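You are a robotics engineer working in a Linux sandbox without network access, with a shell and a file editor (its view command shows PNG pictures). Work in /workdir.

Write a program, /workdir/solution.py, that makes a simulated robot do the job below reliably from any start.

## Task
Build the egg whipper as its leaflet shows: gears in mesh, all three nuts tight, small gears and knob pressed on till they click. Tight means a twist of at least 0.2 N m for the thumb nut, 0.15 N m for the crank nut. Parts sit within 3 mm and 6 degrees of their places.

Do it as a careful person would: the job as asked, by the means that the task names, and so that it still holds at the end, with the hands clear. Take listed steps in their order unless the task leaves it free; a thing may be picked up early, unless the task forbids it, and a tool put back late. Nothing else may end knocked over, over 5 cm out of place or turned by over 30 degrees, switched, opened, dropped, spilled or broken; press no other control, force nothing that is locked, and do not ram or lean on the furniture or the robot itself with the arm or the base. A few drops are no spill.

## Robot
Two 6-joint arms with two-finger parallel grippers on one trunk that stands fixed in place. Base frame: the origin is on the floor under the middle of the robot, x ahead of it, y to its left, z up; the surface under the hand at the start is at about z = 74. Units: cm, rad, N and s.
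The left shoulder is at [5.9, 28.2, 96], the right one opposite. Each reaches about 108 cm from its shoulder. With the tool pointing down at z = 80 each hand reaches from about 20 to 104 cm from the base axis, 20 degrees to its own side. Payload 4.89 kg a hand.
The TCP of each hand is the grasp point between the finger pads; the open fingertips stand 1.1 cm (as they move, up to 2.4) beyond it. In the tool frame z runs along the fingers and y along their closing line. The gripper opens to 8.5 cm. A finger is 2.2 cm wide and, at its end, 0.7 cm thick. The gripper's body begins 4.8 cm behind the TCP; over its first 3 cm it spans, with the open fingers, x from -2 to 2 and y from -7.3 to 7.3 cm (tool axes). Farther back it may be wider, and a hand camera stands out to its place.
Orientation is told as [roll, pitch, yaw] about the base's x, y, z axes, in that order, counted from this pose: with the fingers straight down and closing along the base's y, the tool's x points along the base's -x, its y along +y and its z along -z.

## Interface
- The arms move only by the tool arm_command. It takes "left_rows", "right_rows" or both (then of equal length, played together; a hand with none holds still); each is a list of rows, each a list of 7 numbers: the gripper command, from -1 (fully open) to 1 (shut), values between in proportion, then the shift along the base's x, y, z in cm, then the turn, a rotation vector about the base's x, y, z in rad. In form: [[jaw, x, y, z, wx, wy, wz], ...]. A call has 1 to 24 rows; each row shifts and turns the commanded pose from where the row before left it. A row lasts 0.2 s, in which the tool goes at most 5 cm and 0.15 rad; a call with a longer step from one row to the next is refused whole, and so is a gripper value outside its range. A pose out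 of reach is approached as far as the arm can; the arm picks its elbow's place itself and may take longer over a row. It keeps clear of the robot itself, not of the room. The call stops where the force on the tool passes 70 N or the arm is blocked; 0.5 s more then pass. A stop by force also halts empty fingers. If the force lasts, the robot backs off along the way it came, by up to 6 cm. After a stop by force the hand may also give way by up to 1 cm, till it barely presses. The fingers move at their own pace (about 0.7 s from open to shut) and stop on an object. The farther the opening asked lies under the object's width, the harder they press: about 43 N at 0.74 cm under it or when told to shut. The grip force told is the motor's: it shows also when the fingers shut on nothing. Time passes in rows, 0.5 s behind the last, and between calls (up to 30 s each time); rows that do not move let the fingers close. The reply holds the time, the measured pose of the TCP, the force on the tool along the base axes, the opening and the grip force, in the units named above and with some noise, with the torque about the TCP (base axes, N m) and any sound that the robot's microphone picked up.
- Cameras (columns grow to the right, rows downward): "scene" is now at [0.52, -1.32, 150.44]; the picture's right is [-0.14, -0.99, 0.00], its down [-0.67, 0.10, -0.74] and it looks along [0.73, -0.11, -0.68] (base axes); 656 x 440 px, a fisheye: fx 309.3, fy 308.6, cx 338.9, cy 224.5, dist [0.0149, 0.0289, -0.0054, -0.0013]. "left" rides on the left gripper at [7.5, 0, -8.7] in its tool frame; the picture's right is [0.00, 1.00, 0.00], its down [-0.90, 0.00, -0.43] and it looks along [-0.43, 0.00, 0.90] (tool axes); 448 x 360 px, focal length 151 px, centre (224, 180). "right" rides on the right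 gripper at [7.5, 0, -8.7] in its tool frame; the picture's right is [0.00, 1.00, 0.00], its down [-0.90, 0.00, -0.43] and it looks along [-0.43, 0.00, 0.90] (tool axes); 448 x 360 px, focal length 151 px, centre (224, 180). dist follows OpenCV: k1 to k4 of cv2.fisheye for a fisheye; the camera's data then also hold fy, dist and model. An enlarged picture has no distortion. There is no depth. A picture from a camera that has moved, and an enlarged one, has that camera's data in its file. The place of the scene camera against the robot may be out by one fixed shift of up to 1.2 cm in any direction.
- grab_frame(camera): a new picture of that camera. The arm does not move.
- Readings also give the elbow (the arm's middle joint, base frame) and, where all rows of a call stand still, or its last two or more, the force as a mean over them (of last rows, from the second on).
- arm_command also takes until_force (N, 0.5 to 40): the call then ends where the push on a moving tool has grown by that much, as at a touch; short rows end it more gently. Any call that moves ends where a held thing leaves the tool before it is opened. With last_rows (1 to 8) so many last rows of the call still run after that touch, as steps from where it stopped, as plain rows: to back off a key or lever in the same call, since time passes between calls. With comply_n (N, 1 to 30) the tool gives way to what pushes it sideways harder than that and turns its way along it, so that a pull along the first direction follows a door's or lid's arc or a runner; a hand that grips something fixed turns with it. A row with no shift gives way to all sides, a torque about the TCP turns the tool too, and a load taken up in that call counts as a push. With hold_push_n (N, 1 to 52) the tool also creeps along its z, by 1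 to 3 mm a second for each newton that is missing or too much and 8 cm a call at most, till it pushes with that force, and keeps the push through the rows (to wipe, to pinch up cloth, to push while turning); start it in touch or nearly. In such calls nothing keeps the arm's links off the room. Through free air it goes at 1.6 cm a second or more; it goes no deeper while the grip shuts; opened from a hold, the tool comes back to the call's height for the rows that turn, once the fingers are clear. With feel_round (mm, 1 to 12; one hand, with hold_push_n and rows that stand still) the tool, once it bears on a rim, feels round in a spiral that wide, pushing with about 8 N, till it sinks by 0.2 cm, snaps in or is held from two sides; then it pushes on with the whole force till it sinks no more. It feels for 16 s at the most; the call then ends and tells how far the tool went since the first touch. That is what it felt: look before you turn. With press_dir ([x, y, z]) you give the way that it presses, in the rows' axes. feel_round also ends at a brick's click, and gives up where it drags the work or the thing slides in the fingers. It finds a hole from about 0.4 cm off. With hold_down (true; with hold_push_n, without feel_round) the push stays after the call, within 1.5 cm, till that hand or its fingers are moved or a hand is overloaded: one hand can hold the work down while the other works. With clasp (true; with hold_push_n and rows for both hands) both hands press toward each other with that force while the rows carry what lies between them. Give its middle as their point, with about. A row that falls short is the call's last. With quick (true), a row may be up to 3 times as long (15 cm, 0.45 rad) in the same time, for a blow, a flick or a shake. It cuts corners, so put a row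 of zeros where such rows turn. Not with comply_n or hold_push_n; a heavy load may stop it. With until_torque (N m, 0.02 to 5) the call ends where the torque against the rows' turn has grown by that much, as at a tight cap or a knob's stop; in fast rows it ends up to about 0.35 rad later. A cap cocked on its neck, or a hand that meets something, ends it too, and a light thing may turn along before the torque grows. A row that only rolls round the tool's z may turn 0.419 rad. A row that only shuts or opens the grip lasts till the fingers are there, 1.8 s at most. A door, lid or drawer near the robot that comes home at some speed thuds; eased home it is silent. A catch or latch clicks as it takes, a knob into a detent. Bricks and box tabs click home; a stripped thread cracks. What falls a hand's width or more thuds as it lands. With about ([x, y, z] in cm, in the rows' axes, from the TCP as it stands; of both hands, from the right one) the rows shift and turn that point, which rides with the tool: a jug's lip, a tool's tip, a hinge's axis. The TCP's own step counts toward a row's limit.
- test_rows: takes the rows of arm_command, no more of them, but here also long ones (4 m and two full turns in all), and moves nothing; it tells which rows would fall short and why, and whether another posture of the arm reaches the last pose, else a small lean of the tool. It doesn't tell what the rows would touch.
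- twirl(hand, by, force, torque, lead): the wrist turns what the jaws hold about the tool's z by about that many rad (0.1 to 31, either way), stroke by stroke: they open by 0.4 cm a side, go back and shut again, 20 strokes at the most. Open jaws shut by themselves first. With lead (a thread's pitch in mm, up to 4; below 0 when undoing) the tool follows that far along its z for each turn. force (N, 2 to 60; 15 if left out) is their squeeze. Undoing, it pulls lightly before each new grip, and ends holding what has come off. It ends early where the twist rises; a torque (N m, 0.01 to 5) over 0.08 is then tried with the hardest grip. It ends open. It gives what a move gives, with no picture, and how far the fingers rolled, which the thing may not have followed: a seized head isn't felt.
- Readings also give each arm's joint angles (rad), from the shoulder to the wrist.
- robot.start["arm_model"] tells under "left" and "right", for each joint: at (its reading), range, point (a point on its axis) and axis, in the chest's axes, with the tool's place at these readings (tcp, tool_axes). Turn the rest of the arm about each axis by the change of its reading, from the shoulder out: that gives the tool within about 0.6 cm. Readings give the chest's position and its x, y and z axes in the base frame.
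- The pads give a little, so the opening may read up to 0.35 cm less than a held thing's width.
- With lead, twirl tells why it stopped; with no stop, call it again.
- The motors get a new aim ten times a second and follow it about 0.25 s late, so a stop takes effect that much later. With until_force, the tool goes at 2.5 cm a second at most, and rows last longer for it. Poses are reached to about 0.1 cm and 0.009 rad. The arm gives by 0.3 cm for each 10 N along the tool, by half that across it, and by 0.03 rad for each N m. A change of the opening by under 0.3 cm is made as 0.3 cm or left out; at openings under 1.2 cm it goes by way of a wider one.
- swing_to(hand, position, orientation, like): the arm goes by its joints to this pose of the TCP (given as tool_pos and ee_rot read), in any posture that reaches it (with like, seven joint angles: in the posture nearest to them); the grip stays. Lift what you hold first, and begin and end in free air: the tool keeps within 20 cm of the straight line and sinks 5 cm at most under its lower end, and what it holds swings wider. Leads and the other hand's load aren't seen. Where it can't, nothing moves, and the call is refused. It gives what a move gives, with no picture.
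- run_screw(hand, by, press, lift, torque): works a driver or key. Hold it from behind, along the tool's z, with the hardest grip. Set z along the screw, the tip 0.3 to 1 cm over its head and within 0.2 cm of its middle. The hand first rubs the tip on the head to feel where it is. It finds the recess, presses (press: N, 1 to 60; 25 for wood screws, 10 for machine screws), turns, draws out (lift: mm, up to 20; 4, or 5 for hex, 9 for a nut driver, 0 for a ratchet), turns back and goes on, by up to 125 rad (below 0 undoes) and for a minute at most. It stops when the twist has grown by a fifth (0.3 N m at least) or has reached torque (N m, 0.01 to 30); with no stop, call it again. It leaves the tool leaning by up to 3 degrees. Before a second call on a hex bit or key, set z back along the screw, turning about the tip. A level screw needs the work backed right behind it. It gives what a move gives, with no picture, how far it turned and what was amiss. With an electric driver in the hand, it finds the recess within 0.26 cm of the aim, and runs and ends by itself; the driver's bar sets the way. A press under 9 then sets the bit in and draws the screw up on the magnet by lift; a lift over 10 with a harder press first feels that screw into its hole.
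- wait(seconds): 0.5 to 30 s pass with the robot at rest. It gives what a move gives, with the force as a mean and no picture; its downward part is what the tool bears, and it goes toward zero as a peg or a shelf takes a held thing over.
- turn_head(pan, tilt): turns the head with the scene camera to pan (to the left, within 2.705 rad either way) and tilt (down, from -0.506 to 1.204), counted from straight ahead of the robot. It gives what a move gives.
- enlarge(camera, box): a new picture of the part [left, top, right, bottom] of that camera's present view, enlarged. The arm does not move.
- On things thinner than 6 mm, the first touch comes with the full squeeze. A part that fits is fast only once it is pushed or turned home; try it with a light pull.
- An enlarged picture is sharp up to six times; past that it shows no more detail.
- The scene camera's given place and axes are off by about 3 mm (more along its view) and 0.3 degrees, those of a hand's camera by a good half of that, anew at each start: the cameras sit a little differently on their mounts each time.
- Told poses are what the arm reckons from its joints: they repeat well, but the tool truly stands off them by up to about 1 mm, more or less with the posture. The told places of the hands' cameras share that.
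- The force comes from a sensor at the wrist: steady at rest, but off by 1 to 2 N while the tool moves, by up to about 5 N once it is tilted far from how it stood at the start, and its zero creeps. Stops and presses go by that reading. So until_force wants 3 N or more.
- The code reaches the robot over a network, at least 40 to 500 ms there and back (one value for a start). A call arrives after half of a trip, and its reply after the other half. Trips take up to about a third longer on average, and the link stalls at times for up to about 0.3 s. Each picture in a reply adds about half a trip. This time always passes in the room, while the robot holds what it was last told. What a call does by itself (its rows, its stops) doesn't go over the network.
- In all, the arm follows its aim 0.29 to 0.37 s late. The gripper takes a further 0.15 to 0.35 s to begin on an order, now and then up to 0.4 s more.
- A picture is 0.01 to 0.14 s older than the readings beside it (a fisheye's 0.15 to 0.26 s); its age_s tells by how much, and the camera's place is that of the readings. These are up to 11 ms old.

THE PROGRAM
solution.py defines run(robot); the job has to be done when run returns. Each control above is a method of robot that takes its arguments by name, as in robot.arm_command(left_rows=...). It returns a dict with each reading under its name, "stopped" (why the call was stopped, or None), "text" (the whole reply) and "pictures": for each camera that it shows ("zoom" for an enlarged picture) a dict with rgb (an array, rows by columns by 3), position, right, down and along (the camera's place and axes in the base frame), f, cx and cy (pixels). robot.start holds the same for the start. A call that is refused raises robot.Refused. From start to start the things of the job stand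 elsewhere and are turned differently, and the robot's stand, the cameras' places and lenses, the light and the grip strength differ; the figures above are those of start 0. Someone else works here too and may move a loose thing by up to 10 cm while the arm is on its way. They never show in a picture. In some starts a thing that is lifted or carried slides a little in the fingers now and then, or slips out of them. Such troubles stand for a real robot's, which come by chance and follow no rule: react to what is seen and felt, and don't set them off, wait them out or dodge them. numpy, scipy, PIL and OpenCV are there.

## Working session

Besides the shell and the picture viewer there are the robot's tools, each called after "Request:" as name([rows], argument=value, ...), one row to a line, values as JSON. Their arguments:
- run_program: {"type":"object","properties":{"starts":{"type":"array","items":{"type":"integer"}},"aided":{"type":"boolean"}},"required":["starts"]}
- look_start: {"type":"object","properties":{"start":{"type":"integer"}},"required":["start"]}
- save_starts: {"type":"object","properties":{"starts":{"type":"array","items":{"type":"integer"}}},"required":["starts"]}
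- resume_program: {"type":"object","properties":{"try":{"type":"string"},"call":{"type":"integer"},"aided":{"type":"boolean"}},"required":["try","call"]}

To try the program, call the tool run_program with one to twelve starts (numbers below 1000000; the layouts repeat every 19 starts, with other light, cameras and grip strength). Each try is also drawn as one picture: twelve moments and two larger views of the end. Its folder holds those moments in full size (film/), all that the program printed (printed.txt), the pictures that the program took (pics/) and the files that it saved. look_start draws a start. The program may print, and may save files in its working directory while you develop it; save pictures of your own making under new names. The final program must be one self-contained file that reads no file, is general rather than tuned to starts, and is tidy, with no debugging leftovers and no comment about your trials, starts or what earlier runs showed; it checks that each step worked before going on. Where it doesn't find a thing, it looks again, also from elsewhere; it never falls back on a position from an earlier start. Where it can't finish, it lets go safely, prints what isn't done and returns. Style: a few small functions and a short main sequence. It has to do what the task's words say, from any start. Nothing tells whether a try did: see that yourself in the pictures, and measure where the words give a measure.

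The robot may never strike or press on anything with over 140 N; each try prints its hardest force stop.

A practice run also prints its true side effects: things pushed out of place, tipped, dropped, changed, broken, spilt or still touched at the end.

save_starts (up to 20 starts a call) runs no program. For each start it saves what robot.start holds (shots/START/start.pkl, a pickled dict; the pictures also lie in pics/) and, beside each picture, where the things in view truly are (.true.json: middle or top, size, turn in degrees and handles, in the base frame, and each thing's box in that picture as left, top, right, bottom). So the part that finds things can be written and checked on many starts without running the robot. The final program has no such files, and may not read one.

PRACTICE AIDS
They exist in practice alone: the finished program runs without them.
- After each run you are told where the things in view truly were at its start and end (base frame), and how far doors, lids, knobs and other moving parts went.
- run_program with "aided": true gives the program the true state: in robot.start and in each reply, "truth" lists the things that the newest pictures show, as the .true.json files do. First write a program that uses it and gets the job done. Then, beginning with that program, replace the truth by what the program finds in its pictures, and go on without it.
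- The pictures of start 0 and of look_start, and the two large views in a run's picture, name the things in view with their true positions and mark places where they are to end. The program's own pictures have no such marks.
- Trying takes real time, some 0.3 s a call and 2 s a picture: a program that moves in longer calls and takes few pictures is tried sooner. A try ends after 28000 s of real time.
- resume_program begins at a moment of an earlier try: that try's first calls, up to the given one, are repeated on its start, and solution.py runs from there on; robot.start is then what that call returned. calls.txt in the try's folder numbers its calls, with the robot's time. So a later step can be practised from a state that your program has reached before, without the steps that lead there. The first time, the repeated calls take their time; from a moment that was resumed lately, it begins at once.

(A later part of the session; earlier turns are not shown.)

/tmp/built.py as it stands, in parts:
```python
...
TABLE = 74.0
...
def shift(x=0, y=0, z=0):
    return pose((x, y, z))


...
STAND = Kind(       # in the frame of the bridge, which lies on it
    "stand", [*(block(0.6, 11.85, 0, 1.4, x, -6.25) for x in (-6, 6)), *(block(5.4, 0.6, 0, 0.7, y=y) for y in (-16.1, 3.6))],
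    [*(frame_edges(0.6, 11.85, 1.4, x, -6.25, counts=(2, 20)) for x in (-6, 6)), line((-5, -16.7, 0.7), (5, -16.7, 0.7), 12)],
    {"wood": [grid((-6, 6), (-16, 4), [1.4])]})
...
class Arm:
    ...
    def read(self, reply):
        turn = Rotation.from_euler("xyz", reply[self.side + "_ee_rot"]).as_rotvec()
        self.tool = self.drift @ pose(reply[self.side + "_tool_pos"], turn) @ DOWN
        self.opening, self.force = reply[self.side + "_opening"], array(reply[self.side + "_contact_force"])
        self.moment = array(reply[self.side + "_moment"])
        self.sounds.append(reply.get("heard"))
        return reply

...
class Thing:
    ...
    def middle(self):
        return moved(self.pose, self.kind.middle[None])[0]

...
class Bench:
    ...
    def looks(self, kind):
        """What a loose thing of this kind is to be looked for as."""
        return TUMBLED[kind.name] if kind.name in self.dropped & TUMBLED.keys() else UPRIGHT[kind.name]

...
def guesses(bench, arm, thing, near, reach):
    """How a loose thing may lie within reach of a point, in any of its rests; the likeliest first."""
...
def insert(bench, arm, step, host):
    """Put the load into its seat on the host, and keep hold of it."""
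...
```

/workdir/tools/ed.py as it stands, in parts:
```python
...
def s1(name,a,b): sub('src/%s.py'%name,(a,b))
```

```bash
cd /workdir && cat src/40_arm.py src/50_bench.py; cat tools/ed.py tools/dev.py tools/build.sh
```

```text
# ---------------------------------------------------------------- the arms

DOWN = pose(turn=(0, pi, 0))
CAMERA = array([7.5, 0.0, -8.66])
CAMERA_SEAT = pose(CAMERA, (0, -0.4447, 0)) @ spin(pi / 2)
WIDE_OPEN = 8.5


def fingertip(opening):
    """How far the fingertips stand beyond the TCP."""
    return np.interp(opening, [0, 1.2, 2.5, 4.2, 6.4, 8.5], [2.39, 2.43, 2.40, 2.22, 1.78, 1.08])


def finger_blocks(opening):
    """The palm, and each finger with its links."""
    tip, half = fingertip(opening), opening / 2
    links = min(4.0, 7.3 - half) / 2
    return [block(1.9, 3.0, -9, -5.0)] + [one for side in (-1, 1) for one in (
        block(1.1, 0.42, tip - 3.7, tip, y=side * (half + 0.42)),
        block(1.6, 1.1, tip - 5.8, tip - 3.4, y=side * (half + 1.4)),
        block(2.0, links, tip - 8.0, tip - 5.6, y=side * (half + links)))]


def balls(blocks):
    """Balls that fill the blocks: rows of x, y, z, radius."""
    rows = []
    for x, y, half_x, half_y, corner, bottom, top in blocks:
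        halves = array([half_x, half_y, (top - bottom) / 2])
        radius = min(halves.min(), 4.0) if corner == 0 else min(max(halves.min(), corner / 3), 4.0)
        inner = (halves - radius).clip(0)
        centres = grid(*(np.linspace(-h, h, int(np.ceil(1.3 * h / max(radius, 0.5))) + 1) for h in inner))
        rows.append(np.c_[centres + [x, y, (top + bottom) / 2], np.full(len(centres), radius)])
    return np.vstack(rows)


def gripper_balls(opening):
    return balls(finger_blocks(opening) + [
        block(2.0, 6.0 + 0.16 * opening, -10, -5.6), drum(3.9, -26, -8),
        block(3.0, 1.4, -11.5, -8.0, x=6.3), block(1.6, 2.0, -12, -8.2, x=-4.1)])


class Arm:
    """One arm with its gripper and camera."""

    def __init__(self, robot, side):
        self.robot, self.side, self.sign = robot, side, 1 if side == "left" else -1
        self.shoulder = array([6.0, 42.0 * self.sign, 96.0])
        self.rest = shift(38, 53 * self.sign, 112) @ DOWN
        self.mount, self.jaw = shift(), -1.0
        self.load, self.hold = None, None    # the thing in the fingers, and its pose in the tool's frame
        self.source = None                   # where that thing was taken from
        self.drift = shift()                 # from the pose in the readings to the steadier one in the pictures
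        self.sounds = []
        self.read(robot.start)
        self.aim = self.tool

    def read(self, reply):
        turn = Rotation.from_euler("xyz", reply[self.side + "_ee_rot"]).as_rotvec()
        self.tool = self.drift @ pose(reply[self.side + "_tool_pos"], turn) @ DOWN
        self.opening, self.force = reply[self.side + "_opening"], array(reply[self.side + "_contact_force"])
        self.moment = array(reply[self.side + "_moment"])
        self.sounds.append(reply.get("heard"))
        return reply

    def wrist(self, tools):
        """The wrist's middle, the axis across the arm's plane, and the axis of the fifth joint."""
        middle = tools[..., :3, 3] - 24.2 * tools[..., :3, 2]
        out = (middle - self.shoulder)[..., :2]
        swing = np.arctan2(out[..., 1], out[..., 0]) + self.sign * np.arcsin(13.6 / norm(out, axis=-1).clip(14))
        across = spin(swing)[..., :3, 1]
        return middle, across, np.cross(tools[..., :3, 2], across)

    def roll(self, tools):
        """The last joint's angle."""
        fifth = self.wrist(tools)[2]
        return np.arctan2((tools[..., :3, 1] * fifth).sum(-1), -(tools[..., :3, 0] * fifth).sum(-1))

    def unrolled(self, tool):
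        """The pose, turned about its own z until the last joint stands in the middle of its range."""
        return tool @ spin(-self.roll(tool))

    def reaches(self, tools, slack=0.0):
        """Whether the arm can take the poses; with a slack of 1 the limits are stretched as far as they go."""
        middle, across, fifth = self.wrist(tools)
        stretch = norm(middle - 10 * unit(fifth) + 13.6 * self.sign * across - self.shoulder, axis=-1)
        off_trunk = middle[..., 0] - 22.5 + (self.sign * middle[..., 1]).clip(-28, 18) / 3
        margins = [2 * (80.7 - stretch), stretch - 18.5, off_trunk, 20 * (norm(fifth, axis=-1) - 0.4), 12 * (2.9 - abs(self.roll(tools)))]
        return np.min(margins, 0) > -slack

    def body(self, tools, opening):
        """Balls that stand for the gripper and the wrist: their centres and their radii."""
        hand = gripper_balls(opening)
        middle, across, fifth = self.wrist(tools)
        joints = [middle - back * unit(fifth) + aside * self.sign * across
                  for back, aside in ((-2, 0), (4, 0), (10, 0), (10, 7), (10, 14))]
        return np.concatenate([moved(tools, hand[:, :3]), np.stack(joints, -2)], -2), np.r_[hand[:, 3], [5.0] * 5]

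    def between(self, start, end, step=4.0):
        """Poses that lead to the end pose on a straight line, the last joint keeping within its range."""
        rolls = self.roll(array([start, end]))
        count = int(1 + norm((end - start)[:3, 3]) / step)
        while True:
            share = np.arange(count + 1) / count
            poses = start + share[:, None, None] * (end - start)
            z = poses[:, :3, 2] = unit(poses[:, :3, 2])
            back, roll = -unit(self.wrist(poses)[2]), (rolls[0] + share * (rolls[1] - rolls[0]))[:, None]
            poses[:, :3, 0] = np.cos(roll) * back + np.sin(roll) * np.cross(z, back)
            poses[:, :3, 1] = np.cross(z, poses[:, :3, 0])
            sharpest = norm(turn_of(poses[1:] @ inv(poses[:-1])), axis=1).max() / 0.14
            if sharpest < 1 or count > 200:
                return poses[1:]
            count = int(count * min(sharpest, 3)) + 1

    def follow(self, poses, **options):
        """Play the poses, one a row. Returns the reply; only a stop that the options ask for is no trouble."""
        for first in range(0, len(poses), 24):
            path = np.r_[[self.aim], poses[first:first + 24]]
            rows = np.c_[np.full(len(path) - 1, self.jaw), np.diff(path[:, :3, 3], axis=0), turn_of(path[1:] @ inv(path[:-1]))]
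            reply = self.read(self.robot.arm_command(**{self.side + "_rows": rows.tolist()}, **options))
            self.aim = self.tool if reply["stopped"] or "hold_push_n" in options or "comply_n" in options else path[-1]
            if reply["stopped"]:
                if not options:
                    raise Trouble(f"the {self.side} arm stopped: {reply['stopped']}")
                break
        if "out of reach" in reply["text"] and norm(self.aim - self.tool) > 0.4:
            self.aim = self.tool
            raise NoWay(f"the {self.side} arm falls short")
        return reply

    def slide(self, way, step=2.0, **options):
        count = int(1 + norm(way) / step)
        return self.follow(pose(np.outer(np.arange(1, count + 1) / count, way)) @ self.aim, **options)

    def move(self, goal, step=4.0, **options):
        return self.follow(self.between(self.aim, goal, step), **options)

    def lift(self, height, step=2.0, **options):
        return self.slide(height * UP, step, **options)

    def open_to(self, opening):
        self.jaw = float(np.clip(1 - 2 * opening / WIDE_OPEN, -1, 1))
        return self.follow([self.aim])

    def twirl(self, angle, **options):
        reply = self.read(self.robot.twirl(hand=self.side, by=float(angle), **options))
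        self.aim, self.jaw = self.tool, 1 - 2 * self.opening / WIDE_OPEN
        return reply

    def holds(self):
        """Whether the fingers stand as far apart as their load is wide."""
        if not self.load:
            return False
        grip = self.load.kind.grip
        return self.opening > 0.25 if grip.loose else abs(self.opening - grip.width + 0.1) < 0.45 and self.opening > 0.3 * grip.width

    def overreach(self):
        """How much farther down its load the fingertips reach than they are meant to."""
        grip, tips = self.load.kind.grip, grid((-1.1, 1.1), [0], [fingertip(self.opening)])
        return grip.point[2] - grip.below - moved(inv(self.hold), tips)[:, 2].min()

    def short(self):
        """How far short of its seat the load is when the fingertips meet the host."""
        return max(self.load.kind.grip.short + self.overreach(), 0) if self.load.kind.grip.short else 0

    def look(self, point, radius):
        """An enlarged picture of what lies within the radius of the point."""
        seen = moved(inv(self.tool @ CAMERA_SEAT), point[None])[0]
        middle = (array([224, 180]) + 151.3 * seen[:2] / max(seen[2], 1)).clip(20, [428, 340])
        half = max(30, 160 * radius / max(seen[2], 1)) * array([1.24, 1])
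        box = np.r_[middle - half, middle + half].clip(0, [448, 360, 448, 360])
        picture = self.robot.enlarge(camera=self.side, box=[int(edge) for edge in box])["pictures"]["zoom"]
        axes = Rotation.from_matrix(np.c_[picture["right"], picture["down"], picture["along"]])
        tool = pose(picture["position"], axes.as_rotvec()) @ inv(CAMERA_SEAT)
        self.drift = pose((tool - self.tool)[:3, 3]) @ self.drift
        self.aim = self.tool = tool
        return View(picture, tool, self.mount, finger_blocks(self.opening))
# ---------------------------------------------------------------- the bench and the way over it

TALLEST = 9.5       # of the loose things
# How far a route keeps from things at its start, on the way and at its goal: the first of these that can be had.
MARGINS = [(2.0, 2.0, 2.0), (0.6, 2.0, 0.6), (0.0, 1.0, 0.0), (-0.7, 0.6, -0.7), (-3.0, 0.3, -0.7)]
TURNING_HAND = [drum(2.9, -1.2, 2.4), drum(4.5, -3.4, -1), drum(7.2, -8, -3.2), drum(9.5, -12, -8),
                drum(6, -18, -12), drum(18, -31, -18)]


@dataclass(eq=False)
class Thing:
    kind: Kind
    pose: np.ndarray
    mounted: bool = False
    handled: bool = False        # whether a hand left it at this pose

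    @property
    def middle(self):
        return moved(self.pose, self.kind.middle[None])[0]

    @property
    def outline(self):
        return moved(self.pose, thinned(self.kind.edges, 16)[:, :3])

    def settle(self):
        """Take it that the thing has come to rest on the table, lying about as it was held."""
        rest = min(self.kind.rests, key=lambda rest: abs(rest - self.pose)[2, :3] @ (0.1, 0.1, 1))
        turn = yaw_of(self.pose @ inv(rest)) if abs(rest[2, 2]) > 0.7 else np.arctan2(self.pose[1, 2], self.pose[0, 2])
        middle, self.pose = self.middle, shift(z=TABLE) @ spin(turn) @ rest
        self.pose = shift(*(middle - self.middle)[:2]) @ self.pose


class Bench:
    """The robot, and what is known to stand on the table."""

    def __init__(self, robot):
        self.robot, self.things, self.area = robot, [], None
        self.arms = [Arm(robot, "left"), Arm(robot, "right")]
        self.head_mount, self.first_view = shift(), None
        self.faults = []         # what is wrong with parts that are on for good
        self.dropped = set()     # the names of parts that may have been dropped or upset
        self.tried = []          # the grasps that have been tried in the present step

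    def all(self, kind, mounted=False):
        return [thing for thing in self.things if thing.kind.name == kind.name and thing.mounted == mounted]

    def looks(self, kind):
        """What a loose thing of this kind is to be looked for as."""
        return TUMBLED[kind.name] if kind.name in self.dropped & TUMBLED.keys() else UPRIGHT[kind.name]

    def shelves(self):
        """The whipper's upper plates, as far as they are on: the solid body of each, and the middle of its top."""
        plates = [(plate.kind.blocks[0], plate.pose) for kind in (DECK, BRIDGE) for plate in self.all(kind, mounted=True)]
        return [(([slab], frame), moved(frame, array([[*slab[:2], slab[6]]]))[0]) for slab, frame in plates]

    def level(self, point):
        """How high above the table a thing lies that has this point in it."""
        return max([0.0] + [top[2] - TABLE for (slab, frame), top in self.shelves()
                            if top[2] < point[2] and distance(moved(inv(frame), point[None]) * [1, 1, 0], slab)[0] < 1.0])

    def other(self, arm):
        return self.arms[arm is self.arms[0]]

    def bodies(self, near, reach, skip=None):
        """The solid bodies within reach of the points, but for the thing to skip and what the hands hold."""
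        skipped = [skip] + [arm.load for arm in self.arms]
        return [(thing.kind.blocks, thing.pose) for thing in self.things if thing not in skipped
                and norm(near[..., :2] - thing.pose[:2, 3], axis=-1).min() < reach + thing.kind.radius]

    def hiding(self, thing, skip=None):
        """The bodies that may hide the thing from a hand's camera."""
        held = [(arm.load.kind.blocks, arm.tool @ arm.hold) for arm in self.arms if arm.load not in (None, thing)]
        return self.bodies(thing.pose[:3, 3], thing.kind.radius + 10, skip or thing) + held

    def gaps(self, arm, tools, opening, skip=None, carried=False, floor=0.0):
        """For each pose of the tool, how far each ball of the arm (and its load) keeps from the room and from under things."""
        centres, radii = arm.body(tools, opening)
        if carried and arm.load:
            load = balls(arm.load.kind.blocks)
            centres, radii = np.concatenate([centres, moved(tools @ arm.hold, load[:, :3])], -2), np.r_[radii, load[:, 3]]
        gaps = np.minimum(centres[..., 2] - TABLE - floor, 99 if self.area is None else self.area[1, 0] - centres[..., 0])
        other = self.other(arm)
        for blocks, frame in self.bodies(centres, 8, skip) + ([(TURNING_HAND, other.tool)] if other.load else []):
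            blocks = [[*one[:5], -99, one[6]] for one in blocks] if frame[2, 2] > 0.7 else blocks
            gaps = np.minimum(gaps, distance(moved(inv(frame), centres), blocks))
        return gaps - radii

    def clearance(self, arm, tools, floor=0.0):
        return self.gaps(arm, tools, arm.opening, carried=True, floor=floor).min(-1)

    def route(self, arm, goal):
        """The shortest of some plain routes that keeps clear of everything and passes over whatever may lie loose."""
        ends = array([arm.aim, goal])
        inward = unit((arm.shoulder - ends[:, :3, 3]) * [1, 1, 0])
        plans = [ends]
        for height, backs in itertools.product(TABLE + np.arange(13, 44, 3), itertools.product((0, 2.5, 7, 15), repeat=2)):
            plans.append(np.r_[[ends[0]], pose(array(backs)[:, None] * inward + (height - ends[:, 2:3, 3]).clip(0) * UP) @ ends, [goal]])
        plans.sort(key=lambda plan: norm(np.diff(plan[:, :3, 3], axis=0), axis=1).sum())
        at_ends = np.maximum(self.clearance(arm, ends) - 0.15, (-9, -0.7))

        def clear(poses, margins):
            away = norm(poses[:, None, :2, 3] - ends[:, :2, 3], axis=2)
            needed = (np.minimum(margins[::2], at_ends) + 0.5 * away).min(1).clip(max=margins[1])
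            return (self.clearance(arm, poses, ((TALLEST + 0.5 - needed) * (away.min(1) > 3))[:, None]) > needed).all()

        for margins, plan in itertools.product(MARGINS, plans):
            if arm.reaches(plan[1:-1], 1).all() and clear(plan, margins):
                legs = [leg for leg in zip(plan, plan[1:]) if norm(leg[1] - leg[0]) > 1e-6] or [ends]
                poses = np.concatenate([arm.between(*leg, step=1.5) for leg in legs])
                if arm.reaches(poses[:-1], 1).all() and clear(poses, margins):
                    return np.concatenate([arm.between(*leg) for leg in legs])
        raise NoWay(f"the {arm.side} arm finds no clear way")

    def travel(self, arm, goal, wary=0.0):
        """Go to the goal; within the wary distance of it, go slowly and stop at a touch."""
        if not self.other(arm).load:
            self.park(self.other(arm))
        poses = self.route(arm, goal)
        far = len(np.trim_zeros(norm((poses - goal)[:, :3, 3], axis=1) >= wary, "b"))
        if far:
            arm.follow(poses[:far])
        if far < len(poses) and arm.follow(poses[far:], until_force=12)["stopped"]:
            raise Trouble(f"the {arm.side} hand was stopped on its way down")

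    def park(self, arm):
        if norm(arm.aim - arm.rest) > 1:
            arm.follow(self.route(arm, arm.rest))

    def go_over(self, arm, tool, points, skip=None, line=UP, off=0.0):
        """Go to a clear pose near the tool's from which the camera sees the points, about this far off the line of sight."""
        middle = points.mean(0)
        above = (middle - moved(tool, CAMERA[None])[0]) * [1, 1, 0]
        steps = np.arange(-12, 12.1, 2.0)
        tools = pose(grid(steps, steps, [3, 5.5, 8, 10.5, 14, 19]) + above) @ tool
        eyes = moved(tools, CAMERA[None])[:, 0]
        costs = 1.2 * abs(norm(unit(eyes - middle) - line, axis=1) - off) + 0.02 * norm(eyes - middle, axis=1)
        seen = moved(inv(tools @ CAMERA_SEAT), middle[None])[:, 0]
        good = arm.reaches(tools) & (abs(seen[:, :2]) < 0.9 * seen[:, 2:]).all(1)
        good[good] = self.clearance(arm, tools[good], TALLEST - 1) > 1.5 if good.any() else []
        if not good.any():
            raise NoWay(f"the {arm.side} camera cannot get a view")
        tools, eyes, costs = tools[good], eyes[good], costs[good]
        bodies = self.bodies(middle, 12, skip) + [(finger_blocks(arm.opening), tools)]
        if arm.load:
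            bodies.append((arm.load.kind.blocks, tools @ arm.hold))
        self.travel(arm, tools[(costs - 2 * in_sight(eyes, points, bodies).mean(-1)).argmin()])
def sub(p,*pairs):
    p='/workdir/'+p; s=open(p).read()
    for a,b in pairs:
        assert s.count(a)==1,(p,a,s.count(a)); s=s.replace(a,b)
    open(p,'w').write(s)
def between(p,a,b,new):
    p='/workdir/'+p; s=open(p).read(); i=s.index(a); j=s.index(b,i+1) if b else len(s)
    open(p,'w').write(s[:i]+new+s[j:])
def s1(name,a,b): sub('src/%s.py'%name,(a,b))
# ======== development harness (not part of the final program)
import pickle as _pk, time as _tm, os as _os, sys as _sys
np.set_printoptions(precision=3, suppress=True, linewidth=170)
class _Robot:
    def __init__(s, r): s._r, s.n, s.start, s.Refused, s.truth, s.t = r, 0, r.start, r.Refused, [], 0
    def __getattr__(s, name):
        f = getattr(s._r, name)
        def call(**k):
            out = f(**k); s.n += 1; s.t = out.get('time') or getattr(s, 't', 0); s.truth = out.get('truth') or getattr(s, 'truth', [])
            print('#%d' % (s.n + _BASECALL[0]), name, out['text'], file=_FULL, flush=True)
            side = 'left' if 'left_rows' in k or k.get('hand') == 'left' else 'right'
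            opts = {a: b for a, b in k.items() if not a.endswith('_rows')}
            first = out['text'].split('\n')
            sound = [(a, b if len(str(b)) < 300 else '') for a, b in out.items() if not a.startswith(('left', 'right', 'chest', 'head', 'time', 'text', 'stopped', 'pictures', 'truth'))]
            if name in ('arm_command', 'twirl', 'wait') and ((opts and opts != {'until_force': 5.0}) or out['stopped'] or sound or name != 'arm_command'):
                log('  #%d r%.0f %s %s z=%.2f F=%s M=%s open=%.2f %s %s' % (s.n + _BASECALL[0], _tm.time() - _T0, name[:5], opts, out[side + '_tool_pos'][2], np.round(out[side + '_contact_force'], 1), np.round(out[side + '_moment'], 2), out[side + '_opening'], (out['stopped'] or '').replace('the force on the tool changed by as much as was asked; the commanded pose now lies on the row', 'FORCE').split("'s line")[0][:260], sound or ''))
            s.last = out
            return out
        return call
_LOG = open('log.txt', 'w'); _FULL = open('full.txt', 'w')
def log(*a): print(*a, file=_LOG, flush=True)
_N = [0]
def _draw(views, kind, frame, edges, tag, bodies=[]):
    for v in views[-1:]:
        im = v.rgb.clip(0, 255).astype('u1').copy(); uv, n, ok = v.outline(placed(frame, visible(v, edges, frame, bodies + [(kind.blocks, frame)])))
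        for a in uv[ok]: cv2.circle(im, tuple(int(x) for x in a * 16), 14, (0, 255, 0), -1, cv2.LINE_AA, 4)
        cv2.putText(im, tag, (3, 14), 0, .5, (255, 0, 255), 1); cv2.imwrite('v%03d.jpg' % _N[0], im[..., ::-1])
_refine = refine
def refine(views, kind, frame, spread, bodies, search=None, axes=shift(), above=-1.0):
    F, sup = _refine(views, kind, frame, spread, bodies, search, axes, above); _N[0] += 1; edges = kind.edges[kind.edges[:, 2] > above]
    log('  v%03d fit %s n=%d sup=%.2f at %s d=%s tilt=%s dyaw=%.3f' % (_N[0], kind.name, len(views), sup, F[:3, 3], (F - frame)[:3, 3] @ axes[:3, :3], F[:2, 2], turn_of(F @ inv(frame))[2]))
    _draw(views, kind, F, kind.edges if edges is None else edges, '%d %s %.2f' % (_N[0], kind.name, sup), bodies)
    if _KEEP: _pk.dump(([(v.rgb.clip(0,255).astype('u1'), v.eye, v.axes, v.focal, v.centre, v.tool, v.gripper) for v in views], kind.name, frame, spread, bodies, F), open('f%03d.pkl' % _N[0], 'wb'))
    return F, sup
_KEEP = True
_KINDS = {k.name: k for k in SEARCH_ORDER + [STAND]}
def save_state(b, name):
    st = dict(things=[(t.kind.name, t.pose, t.mounted) for t in b.things], area=b.area, head=b.head_mount, call=b.robot.n + _BASECALL[0],
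              arms=[(a.mount, a.jaw, (a.aim, a.drift), b.things.index(a.load) if a.load else None, a.hold) for a in b.arms])
    _pk.dump(st, open('state_%s.pkl' % name, 'wb')); log('== %s done: call %d t=%s real=%.0f' % (name, st['call'], b.robot.t, _tm.time() - _T0))
_BASECALL = [0]; _T0 = _tm.time()
def load_state(b, path):
    st = _pk.load(open(path, 'rb')); b.things = [Thing(_KINDS[n], p, m) for n, p, m in st['things']]; b.area = st['area']; b.head_mount = st['head']; _BASECALL[0] = st['call']
    for a, (m, j, aim, l, h) in zip(b.arms, st['arms']): a.mount, a.jaw, (a.aim, a.drift), a.load, a.hold = m, j, aim, None if l is None else b.things[l], h

_TRUE = {'base': 'whipper base', 'bowl': 'whipper bowl', 'deck': 'gear deck', 'bridge': 'bridge plate', 'sleeve': 'spacer sleeve', 'crank': 'crank arm', 'strainer': 'yolk strainer', 'knob': 'crank knob'}
def _base(b): return [t for t in b.things if t.kind is BASE][0]
def tru(b, word):
    for t in b.robot.truth:
        w = moved(inv(_base(b).pose), array([t['centre']]))[0]
        if t['name'] == _TRUE.get(word, word) and norm(w[:2]) < 13: log('   TRUE', t['name'], 'W', w, 'yaw', t['yaw'], 'tilt', t.get('tilt'), t.get('foot_top_z'))
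def snap(b, name, point=None, half=40):
    """scene camera close-up"""
    p = b.robot.grab_frame(camera='scene')['pictures']['scene'] if not hasattr(b, '_cam') else b._cam; b._cam = p
    q = array([p['right'], p['down'], p['along']]) @ ((_base(b).pose[:3, 3] + 10 * UP if point is None else point) - p['position'])
    r = np.hypot(*q[:2]); u = array([p['cx'], p['cy']]) + p['f'] * np.arctan2(r, q[2]) * q[:2] / r
    z = b.robot.enlarge(camera='scene', box=[int(x) for x in (*(u - half), *(u + half))])['pictures']['zoom']
    cv2.imwrite(name + '.jpg', z['rgb'][..., ::-1])
import traceback as _tb, builtins as _bi
cv2.setNumThreads(1)
def print(*a, **k):
    _bi.print(*a, **k)
    if not k: log('!!', *a)
_ALL_STEPS = list(STEPS); _RESUME = None; _STOP = 99
_mount, _take_stock, _run, _pick, _lower_into, _line_up, _set_down, _overview = mount, take_stock, run, pick, lower_into, line_up, set_down, overview
def mount(b, step):
    i = [s is step for s in _ALL_STEPS].index(True)
    if i >= _STOP: raise SystemExit
    log('-- step', i, step.kind.name, 'call', b.robot.n + _BASECALL[0])
    _mount(b, step); tru(b, step.kind.name)
    if step.kind is THUMB_NUT: tru(b, 'base'); tru(b, 'bridge')
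    save_state(b, 's%02d' % i)
def take_stock(b):
    if _RESUME:
        load_state(b, _RESUME); b.first_view = _first_view(_os.path.dirname(_RESUME))
        if _LATER:
            _BASECALL[0] = _LATER[0]; b.dropped |= set(_LATER[1])
            for a in b.arms: a.drift = shift(); a.read(b.robot.start); a.aim = a.tool
        return
    _take_stock(b); log('stock', ' '.join('%s(%.0f,%.0f)' % (t.kind.name, *t.pose[:2, 3]) for t in b.things), 'head', b.head_mount[:2, 3]); save_state(b, 'cal')
def pick(b, arm, thing, tool, v):
    log('  pick', arm.side, thing.kind.name, thing.pose[:3, 3], 'tilt %.0f' % np.degrees(np.arccos(-tool[2, 2]))); _pick(b, arm, thing, tool, v); log('  held open=%.2f' % arm.opening)
def lower_into(arm, seat, step):
    log('  lined', (arm.load.pose - seat)[:2, 3], turn_of(arm.load.pose @ inv(seat)) * 1000); ok = _lower_into(arm, seat, step)
    log('  left', (arm.tool @ arm.hold - seat)[:3, 3], ok); return ok
def set_down(b, arm, places):
    t = arm.load; _set_down(b, arm, places); log('  set down at', t.pose[:3, 3], 'axis', t.pose[:3, 2])
def overview(b):
    v = _overview(b); _N[0] += 1; cv2.imwrite('v%03d.jpg' % _N[0], v.rgb.clip(0, 255).astype('u1')[..., ::-1]); log('  v%03d overview' % _N[0]); return v
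def run(robot):
    try: _run(_Robot(robot))
    except SystemExit: pass
    except Exception: log(_tb.format_exc()); _bi.print(_tb.format_exc()[-400:])
    log('END cpu %.0f real %.0f' % (_tm.process_time(), _tm.time() - _T0))
_LATER = None
def _first_view(d):
    import glob, json
    P = [dict(json.load(open(f.replace('.png', '.json'))), rgb=cv2.imread(f)[..., ::-1]) for f in sorted(glob.glob(d + '/pics/*_zoom.png'))[:6]]
    for p in P: p.setdefault('f', p.get('fx'))
    return View(mosaic(P)).thumbnail()
def resume(run, state, call=None, dropped=(), stop=99):
    """state: 'cal' or 'sNN'"""
    global _RESUME, STEPS, _LATER, _STOP
    _LATER = call and (call, dropped); _STOP = stop
    _RESUME = '/workdir/runs/%s/state_%s.pkl' % (run, state); STEPS = _ALL_STEPS[0 if state == 'cal' else int(state[1:]) + 1:]
#!/bin/bash
# usage: build.sh [dev main file]; concatenates src/*.py (+ optional dev tail) into solution.py
cd /workdir
first=1; : > /tmp/built.py
for f in src/[0-9]*.py "$@"; do [ $first = 1 ] || printf '\n\n' >> /tmp/built.py; first=0; cat $f >> /tmp/built.py; done
python3 -m py_compile /tmp/built.py && cp /tmp/built.py solution.py && wc -l solution.py
```

```bash
cd /workdir && cat > /tmp/e1.py <<'EOF'
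exec(open('/workdir/tools/ed.py').read())
s1('55_finding', "        things += [Thing(STAND, frame)] * (support > 0.2)\n", "        if support > 0.2:\n            things.append(Thing(STAND, frame))\n")
s1('55_finding', """        as_left = [Thing(bench.looks(thing.kind), thing.pose, handled=True)] * (thing.handled and reach < 5)
        options = as_left + guesses(bench, arm, thing, thing.middle, reach)
""", """        options = guesses(bench, arm, thing, thing.middle, reach)
        if thing.handled and reach < 5:
            options.insert(0, Thing(bench.looks(thing.kind), thing.pose, handled=True))
""")
s1('60_hands', "    openings = [kind.grip.width + 1.3] + [max(kind.grip.width - 2.4, 0)] * kind.grip.loose\n",
 "    openings = [kind.grip.width + 1.3]\n    if kind.grip.loose:\n        openings.append(max(kind.grip.width - 2.4, 0))\n")
s1('60_hands', "    places += [shift(*thing.middle[:2], TABLE)] * (thing.handled and not stands)\n",
 "    if thing.handled and not stands:\n        places.append(shift(*thing.middle[:2], TABLE))\n")
EOF
python3 /tmp/e1.py; grep -n '\] \* ' src/*.py | cut -c1-200; cat tools/load.py; cat src/30_vision.py
```

```text
src/30_vision.py:31:        points = edges[..., :3] + edges[..., 9:] * unit(aside)
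src/30_vision.py:34:        faces = ((edges[..., 6:9] * back).sum(-1) >= 0) & (norm(aside, axis=-1) > 0.2)
src/30_vision.py:35:        return pixels, along[..., ::-1] * array([-1, 1], "f4"), faces & self.shows(pixels)
src/30_vision.py:147:    return grain[..., 0] * (normal[..., 0] ** 2 - normal[..., 1] ** 2) + grain[..., 1] * 2 * normal.prod(-1)
src/30_vision.py:210:                rates = colours[best] * (0.15 + edge_score(view, thinned(kind.edges, 48), poses, step))
src/30_vision.py:237:            inside = distance(start + array([share.T for share in shares])[..., None] * way, [one]).min(0)
src/30_vision.py:245:    across = pixels[:, None] + offsets[:, None] * normal[:, None]
src/30_vision.py:246:    profile = sum(sample(view.rgb, across + k * normal[:, None, ::-1] * [1, -1]) for k in (-1.2, 0, 1.2)) / 3
src/30_vision.py:252:    return offsets[best[1]] + between.clip(-0.5, 0.5), peak[best] * (merit[best] > 0)
src/30_vision.py:268:                gaps, weights, widths = [*gaps, *gap], [*weights, *(strength / 12).clip(max=1)], widths + [width] * len(gap)
src/30_vision.py:288:    runs_along = agreement(sample(view.grain(1), pixels + gap[:, None] * normal), normal) > 0.03
src/30_vision.py:297:    points = rows[:, :3] + 1.1 * rows[:, 9:] * unit(np.cross(rows[:, 3:6], view.eye - rows[:, :3]))
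src/40_arm.py:76:        return np.arctan2((tools[..., :3, 1] * fifth).sum(-1), -(tools[..., :3, 0] * fifth).sum(-1))
src/40_arm.py:96:        return np.concatenate([moved(tools, hand[:, :3]), np.stack(joints, -2)], -2), np.r_[hand[:, 3], [5.0] * 5]
src/40_arm.py:104:            poses = start + share[:, None, None] * (end - start)
src/50_bench.py:97:            plans.append(np.r_[[ends[0]], pose(array(backs)[:, None] * inward + (height - ends[:, 2:3, 3]).clip(0) * UP) @ ends, [goal]])
src/70_steps.py:93:            arm.follow([arm.aim] * rows, hold_push_n=8, press_dir=[0, 0, -1], **feeling)
"""exec the src files into a namespace for offline tests"""
import glob,sys,pickle,json,time
sys.path.insert(0,'/workdir/tools')
from mont import mont
for _f in sorted(glob.glob('/workdir/src/[0-9]*.py')):
    exec(compile(open(_f).read(),_f,'exec'),globals())
np.set_printoptions(precision=3,suppress=True,linewidth=160)
def saved(s): return pickle.load(open(glob.glob(f'/workdir/runs/00[67]_start{19+s}/sv.pkl')[0],'rb'))
NAMES={'whipper base':'base','whipper bowl':'bowl','gear deck':'deck','bridge plate':'bridge','spacer sleeve':'sleeve','crank arm':'crank','yolk strainer':'strainer','crank knob':'knob'}
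def truth(s):
    T={}
    for f in glob.glob(f'/workdir/shots/{s}/pics/*.true.json'):
        for t in json.load(open(f))['things']: T[t['name'],tuple(t['centre'])]=dict(t,name=NAMES.get(t['name'],t['name']))
    return list(T.values())
def draw(v,E,im=None,z=1,col=(0,255,0)):
    if im is None: im=cv2.resize(v.rgb.clip(0,255).astype('u1'),None,fx=z,fy=z,interpolation=cv2.INTER_CUBIC)
    uv,n,ok=v.outline(E)
    for a in uv[ok]: cv2.circle(im,tuple(int(x) for x in ((a+.5)*z-.5)*16),16,col,-1,cv2.LINE_AA,4)
    return im
KINDS={k.name:k for k in SEARCH_ORDER+[STAND]}
def fitfile(run,n):
    vs,name,frame,spread,bodies,F=pickle.load(open(glob.glob(f'/workdir/runs/{run:03d}_*')[0]+f'/f{n:03d}.pkl','rb')); out=[]
    for rgb,eye,axes,focal,centre,tool,gr in vs:
        v=View.__new__(View); v.rgb=rgb.astype('f4'); v.eye,v.axes,v.focal,v.centre,v.tool,v.gripper=eye,axes,focal,centre,tool,gr; v.open=np.ones(rgb.shape[:2],'f4'); v.cache={}; out.append(v)
    return out,KINDS[name],frame,spread,bodies,F
def radial(v,F,z,r0,r1,a0=0,a1=2*pi,x=0,y=0,n=360,m=120):
    a=np.linspace(a0,a1,n); r=np.linspace(r0,r1,m)
    P=np.stack([x+r[:,None]*np.cos(a),y+r[:,None]*np.sin(a),z+0*r[:,None]*a],-1)
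    return sample(v.rgb,v.project(moved(F,P.reshape(-1,3))).reshape(m,n,2)).clip(0,255).astype('u1')
def refit(run,n,spread=None,search=None,z=1,axes=shift()):
    vs,k,fr,sp,b,F=fitfile(run,n); G,sup=refine(vs,k,fr,sp if spread is None else spread,b,search,axes)
    print(run,n,k.name,'sup %.2f'%sup,G[:3,3],'vs old',(G-F)[:3,3],G[:2,2])
    return draw(vs[-1],placed(G,visible(vs[-1],k.edges,G,b+[(k.blocks,G)])),z=z)
def ff(run,s,n):
    vs,name,frame,spread,bodies,F=pickle.load(open(f'/workdir/runs/{run:03d}_start{s}/f{n:03d}.pkl','rb'))[:6]; out=[]
    for rgb,eye,axes,focal,centre,tool,gr in vs:
        v=View.__new__(View); v.rgb=rgb.astype('f4'); v.eye,v.axes,v.focal,v.centre,v.tool,v.gripper=eye,axes,focal,centre,tool,gr; v.open=np.ones(rgb.shape[:2],'f4'); v.cache={}; out.append(v)
    return out,KINDS[name],frame,spread,bodies,F
def viewfile(f):
    v=View.__new__(View); rgb,v.eye,v.axes,v.focal,v.centre,v.tool,v.gripper=pickle.load(open(f,'rb')); v.rgb=rgb.astype('f4'); v.open=np.ones(rgb.shape[:2],'f4'); v.cache={}; return v
def sheet(ims,cols=4,size=(448,360)):
    ims=[cv2.resize(i,size) for i in ims]
    while len(ims)%cols: ims.append(0*ims[0])
    cv2.imwrite('/tmp/vv.png',np.vstack([np.hstack(ims[i:i+cols]) for i in range(0,len(ims),cols)])[...,::-1])
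def picview(path):
    j=json.load(open(path.replace('.png','.json'))); j['rgb']=cv2.imread(path)[...,::-1]
    return j
class R:
    start={s+k:v for s,p in(('left',[38,53,112]),('right',[38,-53,112])) for k,v in (('_tool_pos',p),('_ee_rot',[0,0,0]),('_opening',8.5),('_contact_force',[0,0,0]),('_moment',[0,0,0]))}
def bench_of(run,s,state='cal'):
    st=pickle.load(open(f'/workdir/runs/{run:03d}_start{s}/state_{state}.pkl','rb')); b=Bench(R); b.area=st['area']
    b.things=[Thing(KINDS[n],p,m) for n,p,m in st['things']]; return b
def told(p,r): return pose(p,Rotation.from_euler('xyz',r).as_rotvec())@DOWN
def overviews(run,s):
    """file lists of all the mosaics of a try"""
    F=[f for f in sorted(glob.glob(f'/workdir/runs/{run:03d}_start{s}/pics/*_zoom.json'),key=lambda f:int(f.split('/')[-1].split('_')[0])) if json.load(open(f))['position'][2]>140]
    return [F[i:i+6] for i in range(0,len(F),6)]
def overview_of(files):
    P=[picview(f.replace('.json','.png')) for f in files]
    for p in P: p.setdefault('f',p.get('fx'))
    return View(mosaic(P))
# ---------------------------------------------------------------- vision

class View:
    """A pinhole picture with its camera; for a hand's camera also the tool's pose and the camera's true seat."""

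    def __init__(self, picture, tool=shift(), mount=shift(), gripper=()):
        self.rgb = cv2.GaussianBlur(picture["rgb"].astype("f4"), (0, 0), 0.8)
        self.tool, self.gripper = tool, [(gripper, tool)] if gripper else []
        correction = tool @ mount @ inv(tool)
        self.eye = moved(correction, array([picture["position"]]))[0].astype("f4")
        self.axes = unit(turned(correction, array([picture["right"], picture["down"], picture["along"]]))).astype("f4")
        self.focal, self.centre = float(picture["f"]), array([picture["cx"], picture["cy"]], "f4") - 0.5
        self.open = np.ones(self.rgb.shape[:2], "f4")
        self.cache = {}

    def project(self, points):
        seen = (points - self.eye) @ self.axes.T
        return self.centre + self.focal * seen[..., :2] / seen[..., 2:].clip(0.5)

    def shows(self, pixels):
        return (pixels > 3).all(-1) & (pixels < array(self.rgb.shape[1::-1]) - 4).all(-1)

    def scale(self, point):
        """Pixels to the centimetre at this point."""
        return self.focal / max((point - self.eye) @ self.axes[2], 1.0)

    def outline(self, edges):
        """Where edges lie in the picture, their normals there, and whether they face the camera."""
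        back = unit(self.eye - edges[..., :3])
        aside = np.cross(edges[..., 3:6], back)
        points = edges[..., :3] + edges[..., 9:] * unit(aside)
        pixels = self.project(points)
        along = unit(self.project(points + 0.02 * edges[..., 3:6]) - pixels)
        faces = ((edges[..., 6:9] * back).sum(-1) >= 0) & (norm(aside, axis=-1) > 0.2)
        return pixels, along[..., ::-1] * array([-1, 1], "f4"), faces & self.shows(pixels)

    @cached_property
    def tints(self):
        return against_table(self)

    def likeness(self, colour):
        """How like this colour each pixel is, from 0 to 1."""
        if colour not in self.cache:
            channels = zip(np.moveaxis(self.tints, 2, 0), *COLOURS[colour], TINT_NOISE)
            off = sum(((values - values.clip(low, high)) / noise) ** 2 for values, low, high, noise in channels)
            self.cache[colour] = np.exp(-0.5 * off) * self.open
        return self.cache[colour]

    def thumbnail(self):
        return cv2.resize(self.tints, (580, 390), interpolation=cv2.INTER_AREA)

    def changed_since(self, before):
        """Where the picture differs from an earlier thumbnail of the same view, with a wide margin."""
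        change = cv2.GaussianBlur(self.thumbnail() - before, (0, 0), 1)
        mask = cv2.dilate((norm(change / TINT_NOISE, axis=2) > 2.5).astype("f4"), np.ones((24, 24)))
        return cv2.resize(mask, self.open.shape[::-1])

    def limit(self, mask):
        """Look only where the mask is 1."""
        self.open[:] = mask
        self.cache = {key: value for key, value in self.cache.items() if key not in COLOURS}

    def cover(self, blocks, frame):
        """Rule out the part of the picture where a known body shows."""
        for x, y, half_x, half_y, corner, bottom, top in blocks:
            rims = [frame_edges(half_x + 0.4, half_y + 0.4, z, x, y, corner + 0.4)[:, :3] for z in (bottom, top)]
            hull = cv2.convexHull(self.project(moved(frame, np.vstack(rims))).clip(-9999, 9999).astype("i4"))
            self.limit(cv2.fillConvexPoly(self.open, hull, 0))

    def grain(self, blur):
        """How strong an edge is at each pixel, and its direction as a doubled angle."""
        blur = 2.0 ** round(np.log2(max(blur, 1)))
        if "grain" not in self.cache:
            grain, strength = np.zeros(self.open.shape + (2,), "f4"), (0.3 * self.rgb.mean(2) + 12) ** 2
            for channel in np.moveaxis(self.rgb, 2, 0):
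                dx, dy = cv2.Sobel(channel, -1, 1, 0), cv2.Sobel(channel, -1, 0, 1)
                grain[..., 0] += dx * dx - dy * dy
                grain[..., 1] += 2 * dx * dy
                strength += dx * dx + dy * dy
            self.cache["grain"] = grain / strength[..., None]
        if blur not in self.cache:
            self.cache[blur] = cv2.GaussianBlur(self.cache["grain"], (0, 0), blur) * float(np.hypot(1, blur / 2))
        return self.cache[blur]


def sample(image, pixels):
    flat = pixels.reshape(-1, 2).astype("f4")
    padded = np.r_[flat, np.zeros((-len(flat) % 1024, 2), "f4")].reshape(-1, 1024, 2)
    values = cv2.remap(image, padded, None, cv2.INTER_LINEAR)
    return values.reshape(-1, *image.shape[2:])[:len(flat)].reshape(pixels.shape[:-1] + image.shape[2:])


def mosaic(pictures, focal=1200.0):
    """One evenly exposed picture from overlapping enlargements of the same view."""
    corners = array([(array([[0, 0], p["rgb"].shape[1::-1]]) - [p["cx"], p["cy"]]) * focal / p["f"] for p in pictures])
    low = corners.min((0, 1))
    size = (corners.max((0, 1)) - low).astype(int)
    canvas = np.zeros((size[1], size[0], 3), "f4")
    for picture, corner in zip(pictures, corners):
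        zoom = focal / picture["f"]
        left, top = corner[0] - low + (zoom - 1) / 2
        solid = np.dstack([picture["rgb"] + 1.0, np.ones(picture["rgb"].shape[:2])]).astype("f4")
        layer = cv2.warpAffine(solid, array([[zoom, 0, left], [0, zoom, top]]), tuple(size))
        new, old = layer[..., 3] > 0.999, canvas[..., 0] > 0
        gain = np.median(canvas[new & old] / layer[new & old, :3], 0) if (new & old).any() else 1
        canvas[new & ~old] = gain * layer[new & ~old, :3]
    return dict(pictures[0], rgb=canvas, f=focal, cx=-low[0], cy=-low[1])


def tint(rgb):
    light = np.log(rgb + 8)
    return np.stack([light.mean(-1), light[..., 0] - light[..., 1], light[..., 2] - light[..., 1]], -1)


def against_table(view):
    """Each pixel's tint less that of the bare table around it."""
    tints = tint(view.rgb)
    small = cv2.resize(tints, None, fx=1 / 8, fy=1 / 8, interpolation=cv2.INTER_AREA)
    hues = thinned(small.reshape(-1, 3), 500)[:, 1:]
    votes = (norm(hues[:, None] - hues, axis=2) < 0.06).sum(1) * np.exp(-norm(hues - WOOD, axis=1) / 0.12)
    table = np.median(small[norm(small[..., 1:] - hues[votes.argmax()], axis=2) < 0.11], 0)
    bare = ((abs(small - table) < (0.7, 0.1, 0.12)).all(2) * 1.0)[..., None]
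    blur = 0.4 * view.focal / (view.eye[2] - TABLE)
    near = cv2.GaussianBlur(np.dstack([bare * small, bare]), (0, 0), blur)
    ground = (near[..., :3] + 0.01 * table) / (near[..., 3:] + 0.01)
    return tints - cv2.resize(ground.astype("f4"), tints.shape[1::-1])


def colour_score(view, kind, frame, places):
    """How well the picture's colours bear out the pose when it is shifted by each of the places."""
    def shown(colour, points):
        return sample(view.likeness(colour), view.project((points + places[..., None, :]).astype("f4")))

    (colour, spots), *others = kind.spots.items()
    around = moved(frame, kind.middle[None]) + ring(kind.span + 2.0, 0, count=8)[:, :3]
    score = shown(colour, moved(frame, spots)).mean(-1)
    if colour not in ("wood", "brass"):
        score = score * (1.3 - shown(colour, around).mean(-1)).clip(max=1)
    if colour == "brown":
        score = score * (0.5 + 0.5 * shown("bare", around * [1, 1, 0] + TABLE * UP).mean(-1))
    for colour, spots in others:
        score = score * (0.5 + 0.5 * shown(colour, moved(frame, spots)).mean(-1))
    return score


def agreement(grain, normal):
    return grain[..., 0] * (normal[..., 0] ** 2 - normal[..., 1] ** 2) + grain[..., 1] * 2 * normal.prod(-1)


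def edge_score(view, edges, poses, step):
    """How well the picture's edges bear out each of the poses, if these lie about a step apart."""
    if len(poses) > 2000:
        return np.concatenate([edge_score(view, edges, some, step) for some in np.array_split(poses, 2)])
    pixels, normal, shown = view.outline(placed(poses.astype("f4"), edges.astype("f4")))
    agree = agreement(sample(view.grain(0.5 * step * view.scale(poses[0, :3, 3])), pixels), normal)
    return (agree * shown * sample(view.open, pixels)).sum(-1) / np.maximum(shown.sum(-1), 0.5 * len(edges))


def thinned(rows, count):
    return rows[np.unique(np.linspace(0, len(rows) - 1, count).astype(int))]


def climb(rate, spread, size, draws=120, finest=0.06):
    """The best-rated small change of a pose, with its rating; spread says how far to look in each of six ways."""
    dice, change = np.random.default_rng(0), np.zeros(6)
    while True:
        step = max(spread[:3].max(), 0.6 * size * spread[3:].max()) / 2
        changes = change + np.r_[np.zeros((1, 6)), dice.uniform(-1, 1, (draws, 6)) * spread]
        rates = rate(changes, step)
        change, spread = changes[rates.argmax()], 0.6 * spread
        if step < finest:
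            return rates.max(), change


def table_extent(view):
    """The lowest and highest x and y of the wooden top that the arms can work on."""
    xs, ys = np.arange(27, 130, 0.5), np.arange(-58, 70, 0.5)
    wood = sample(view.likeness("wood"), view.project(grid(xs, ys, [TABLE]))).reshape(len(xs), -1) > 0.5
    far = xs[np.argmax((wood[:, ys < 44].mean(1) < 0.2) & (xs > 98) | (xs == xs[-1]))]
    return array([[xs[0], ys[0]], [far, ys[wood[xs < far].mean(0) > 0.65].max()]])


def distinct(rated, count, apart):
    """The best of the rated poses, leaving out those that nearly repeat a better one."""
    rates, poses = array([rate for rate, _ in rated]), array([frame for _, frame in rated])
    kept = []
    while len(kept) < count and (rates > 0).any():
        best = rates.argmax()
        kept.append(rated[best])
        rates[(norm(poses[:, :3, 3] - poses[best, :3, 3], axis=1) < apart)
              & (norm(poses[:, :3, :3] - poses[best, :3, :3], axis=(1, 2)) < 1.0)] = 0
    return kept


def candidates(view, kind, area, count=6, rests=None):
    """Where on the table things of this kind seem to lie: (score, pose), the likeliest first."""
    step, size = kind.step, kind.span
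    places = grid(*(np.arange(low, high, step) for low, high in area.T), [TABLE])
    places = places[view.shows(view.project(places + kind.middle * UP))]
    seeds = []
    for rest in rests or kind.rests:
        period = kind.period if abs(rest[2, 2]) > 0.7 else 2 * pi
        yaws = np.arange(-period / 2, period / 2, 1.5 * step / size) if period else [0.0]
        for frame in spin(yaws) @ rest:
            colours = colour_score(view, kind, frame, places)
            best = np.argsort(-colours)[:max(2500, 40000 // len(yaws))]
            best = best[colours[best] > 0.3]
            if len(best):
                poses = pose(places[best]) @ frame
                rates = colours[best] * (0.15 + edge_score(view, thinned(kind.edges, 48), poses, step))
                seeds += [(rates[i], poses[i]) for i in np.argsort(-rates)[:400]]
    edges = thinned(kind.edges, 100)

    def improved(frame, spread, *effort):
        def rate(changes, step):
            poses = nudged(frame, changes)
            return colour_score(view, kind, poses, np.zeros(3)) * (0.15 + edge_score(view, edges, poses, step))

        score, change = climb(rate, spread, size, *effort)
        return score, nudged(frame, change)

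    spread = array([step, step, 8 * kind.lean, kind.lean, kind.lean, step / size])
    seeds = [improved(frame, spread, 24, step / 4) for _, frame in distinct(seeds, 6 * count, 2.5 * step)]
    return distinct([improved(frame, spread / 2) for _, frame in distinct(seeds, count, 2.5 * step)], count, 2.5 * step)


def in_sight(eyes, points, bodies):
    """Whether the points can be seen from the eyes past the bodies, which are (blocks, pose) pairs."""
    back = eyes[..., None, :] - points
    starts, free = points + 0.25 * unit(back), np.ones(back.shape[:-1], bool)
    for blocks, frame in bodies:
        start, way = moved(inv(frame), starts), turned(inv(frame), 0.9 * back) + 1e-9
        for one in blocks:
            enter, leave = np.sort((array(one[5:]) - start[..., 2:]) / way[..., 2:]).clip(0, 1).T
            nearest = (((one[:2] - start[..., :2]) * way[..., :2]).sum(-1) / (way[..., :2] ** 2).sum(-1)).T
            shares = [enter + part * (leave - enter) for part in (0.15, 0.5, 0.85)] + [nearest.clip(enter, leave)]
            inside = distance(start + array([share.T for share in shares])[..., None] * way, [one]).min(0)
            free &= inside > -0.02
    return free


def nearest_edges(view, pixels, normal, window):
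    """For each pixel, how far along its normal the likeliest edge lies, and that edge's strength."""
    offsets = np.arange(-2 * window - 1.5, 2 * window + 1.6, 0.5)
    across = pixels[:, None] + offsets[:, None] * normal[:, None]
    profile = sum(sample(view.rgb, across + k * normal[:, None, ::-1] * [1, -1]) for k in (-1.2, 0, 1.2)) / 3
    slope, offsets = norm(profile[:, 2:] - profile[:, :-2], axis=2), offsets[2:-2]
    before, peak, after = slope[:, :-2], slope[:, 1:-1], slope[:, 2:]
    merit = ((peak >= before) & (peak > after) & (peak > 2.5)) * np.sqrt(peak) * np.exp(-0.5 * (offsets / window) ** 2)
    best = np.arange(len(pixels)), merit.argmax(1)
    between = 0.25 * (before - after)[best] / np.minimum(before - 2 * peak + after, -1e-6)[best]
    return offsets[best[1]] + between.clip(-0.5, 0.5), peak[best] * (merit[best] > 0)


def fit(views, edges, where, x, spread, window=0.08):
    """Fit the numbers x so that edges[i] at the pose where(x, views[i]) lie on the edges in that view."""
    spread = np.maximum(spread, 1e-5)
    for shrink in (1, 0.7, 0.5, 0.4, 0.3, 0.3):
        slopes, gaps, weights, widths = [], [], [], []
        for view, rows in zip(views, edges):
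            frames = array([where(x + change, view) for change in np.r_[[0 * x], 1e-3 * np.eye(len(x))]])
            pixels, normal, shown = view.outline(placed(frames, rows))
            pixels, normal = pixels[:, shown[0]], normal[0, shown[0]]
            if len(normal):
                width = max(1.5, shrink * window * view.scale(moved(frames[0], rows[shown[0], :3]).mean(0)))
                gap, strength = nearest_edges(view, pixels[0], normal, width)
                slopes += list(((pixels[1:] - pixels[0]) * normal).sum(-1).T / 1e-3)
                gaps, weights, widths = [*gaps, *gap], [*weights, *(strength / 12).clip(max=1)], widths + [width] * len(gap)
        if len(gaps) < 12:
            break
        slopes, gaps, weights, widths, step = array(slopes), array(gaps), array(weights), array(widths), 0 * x
        for _ in range(6):
            trust = 0.3 * weights / (1 + ((gaps - slopes @ step) / (0.5 * widths)) ** 2) ** 2 * 1.5 / widths
            step = np.linalg.solve(slopes.T @ (slopes * trust[:, None]) + np.diag(spread ** -2),
                                   slopes.T @ (trust * gaps) - x / spread ** 2)
        x = x + step
    return x


def borne_out(view, edges, frame):
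    """The share of the edges that the picture shows where the pose puts them; they have to run in all directions."""
    pixels, normal, shown = view.outline(placed(frame, edges))
    if not shown.any():
        return 0.0
    width = max(1.5, 0.06 * view.scale(moved(frame, edges[shown, :3]).mean(0)))
    pixels, normal = pixels[shown], normal[shown]
    gap, strength = nearest_edges(view, pixels, normal, width)
    runs_along = agreement(sample(view.grain(1), pixels + gap[:, None] * normal), normal) > 0.03
    found = (abs(gap) < width) & (strength > 0) & runs_along
    facing = (normal @ ring(1, 0, count=12)[:6, :2].T) ** 4
    return min(found.sum() / max(shown.sum(), 12), 0.25 + ((found @ facing + 0.5) / (facing.sum(0) + 0.5)).min())


def visible(view, edges, frame, bodies):
    """Those of a thing's edges that neither the bodies nor the gripper hide in this view."""
    rows = placed(frame, edges)
    points = rows[:, :3] + 1.1 * rows[:, 9:] * unit(np.cross(rows[:, 3:6], view.eye - rows[:, :3]))
    return edges[in_sight(view.eye, points, bodies + view.gripper)]


def refine(views, kind, frame, spread, bodies, search=None, axes=shift(), above=-1.0):
    """A thing's exact pose, and how well the least favourable view bears it out.

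    The given pose is trusted to the spread, which counts along and about the axes. The thing's
    edges above the given height are looked for as far off as the search.
    """
    def at(x):
        return nudged(frame, turned(axes, x.reshape(-1, 3)).reshape(x.shape))

    def seen(there):
        return [visible(view, kind.edges[kind.edges[:, 2] > above], there, bodies + [(kind.blocks, there)]) for view in views]

    def rate(xs, step):
        return sum(edge_score(view, thinned(some, 150), at(xs), step) for view, some in zip(views, rows) if len(some))

    rows, spread = seen(frame), array(spread, float)
    if not any(len(some) for some in rows):
        return frame, 0.0
    _, x = climb(rate, spread if search is None else array(search, float), kind.span, 200, 0.03)
    rows = seen(at(x))
    x = fit(views, rows, lambda x, view: at(x), x, spread)
    return at(x), min(borne_out(view, some, at(x)) for view, some in zip(views, rows))
```

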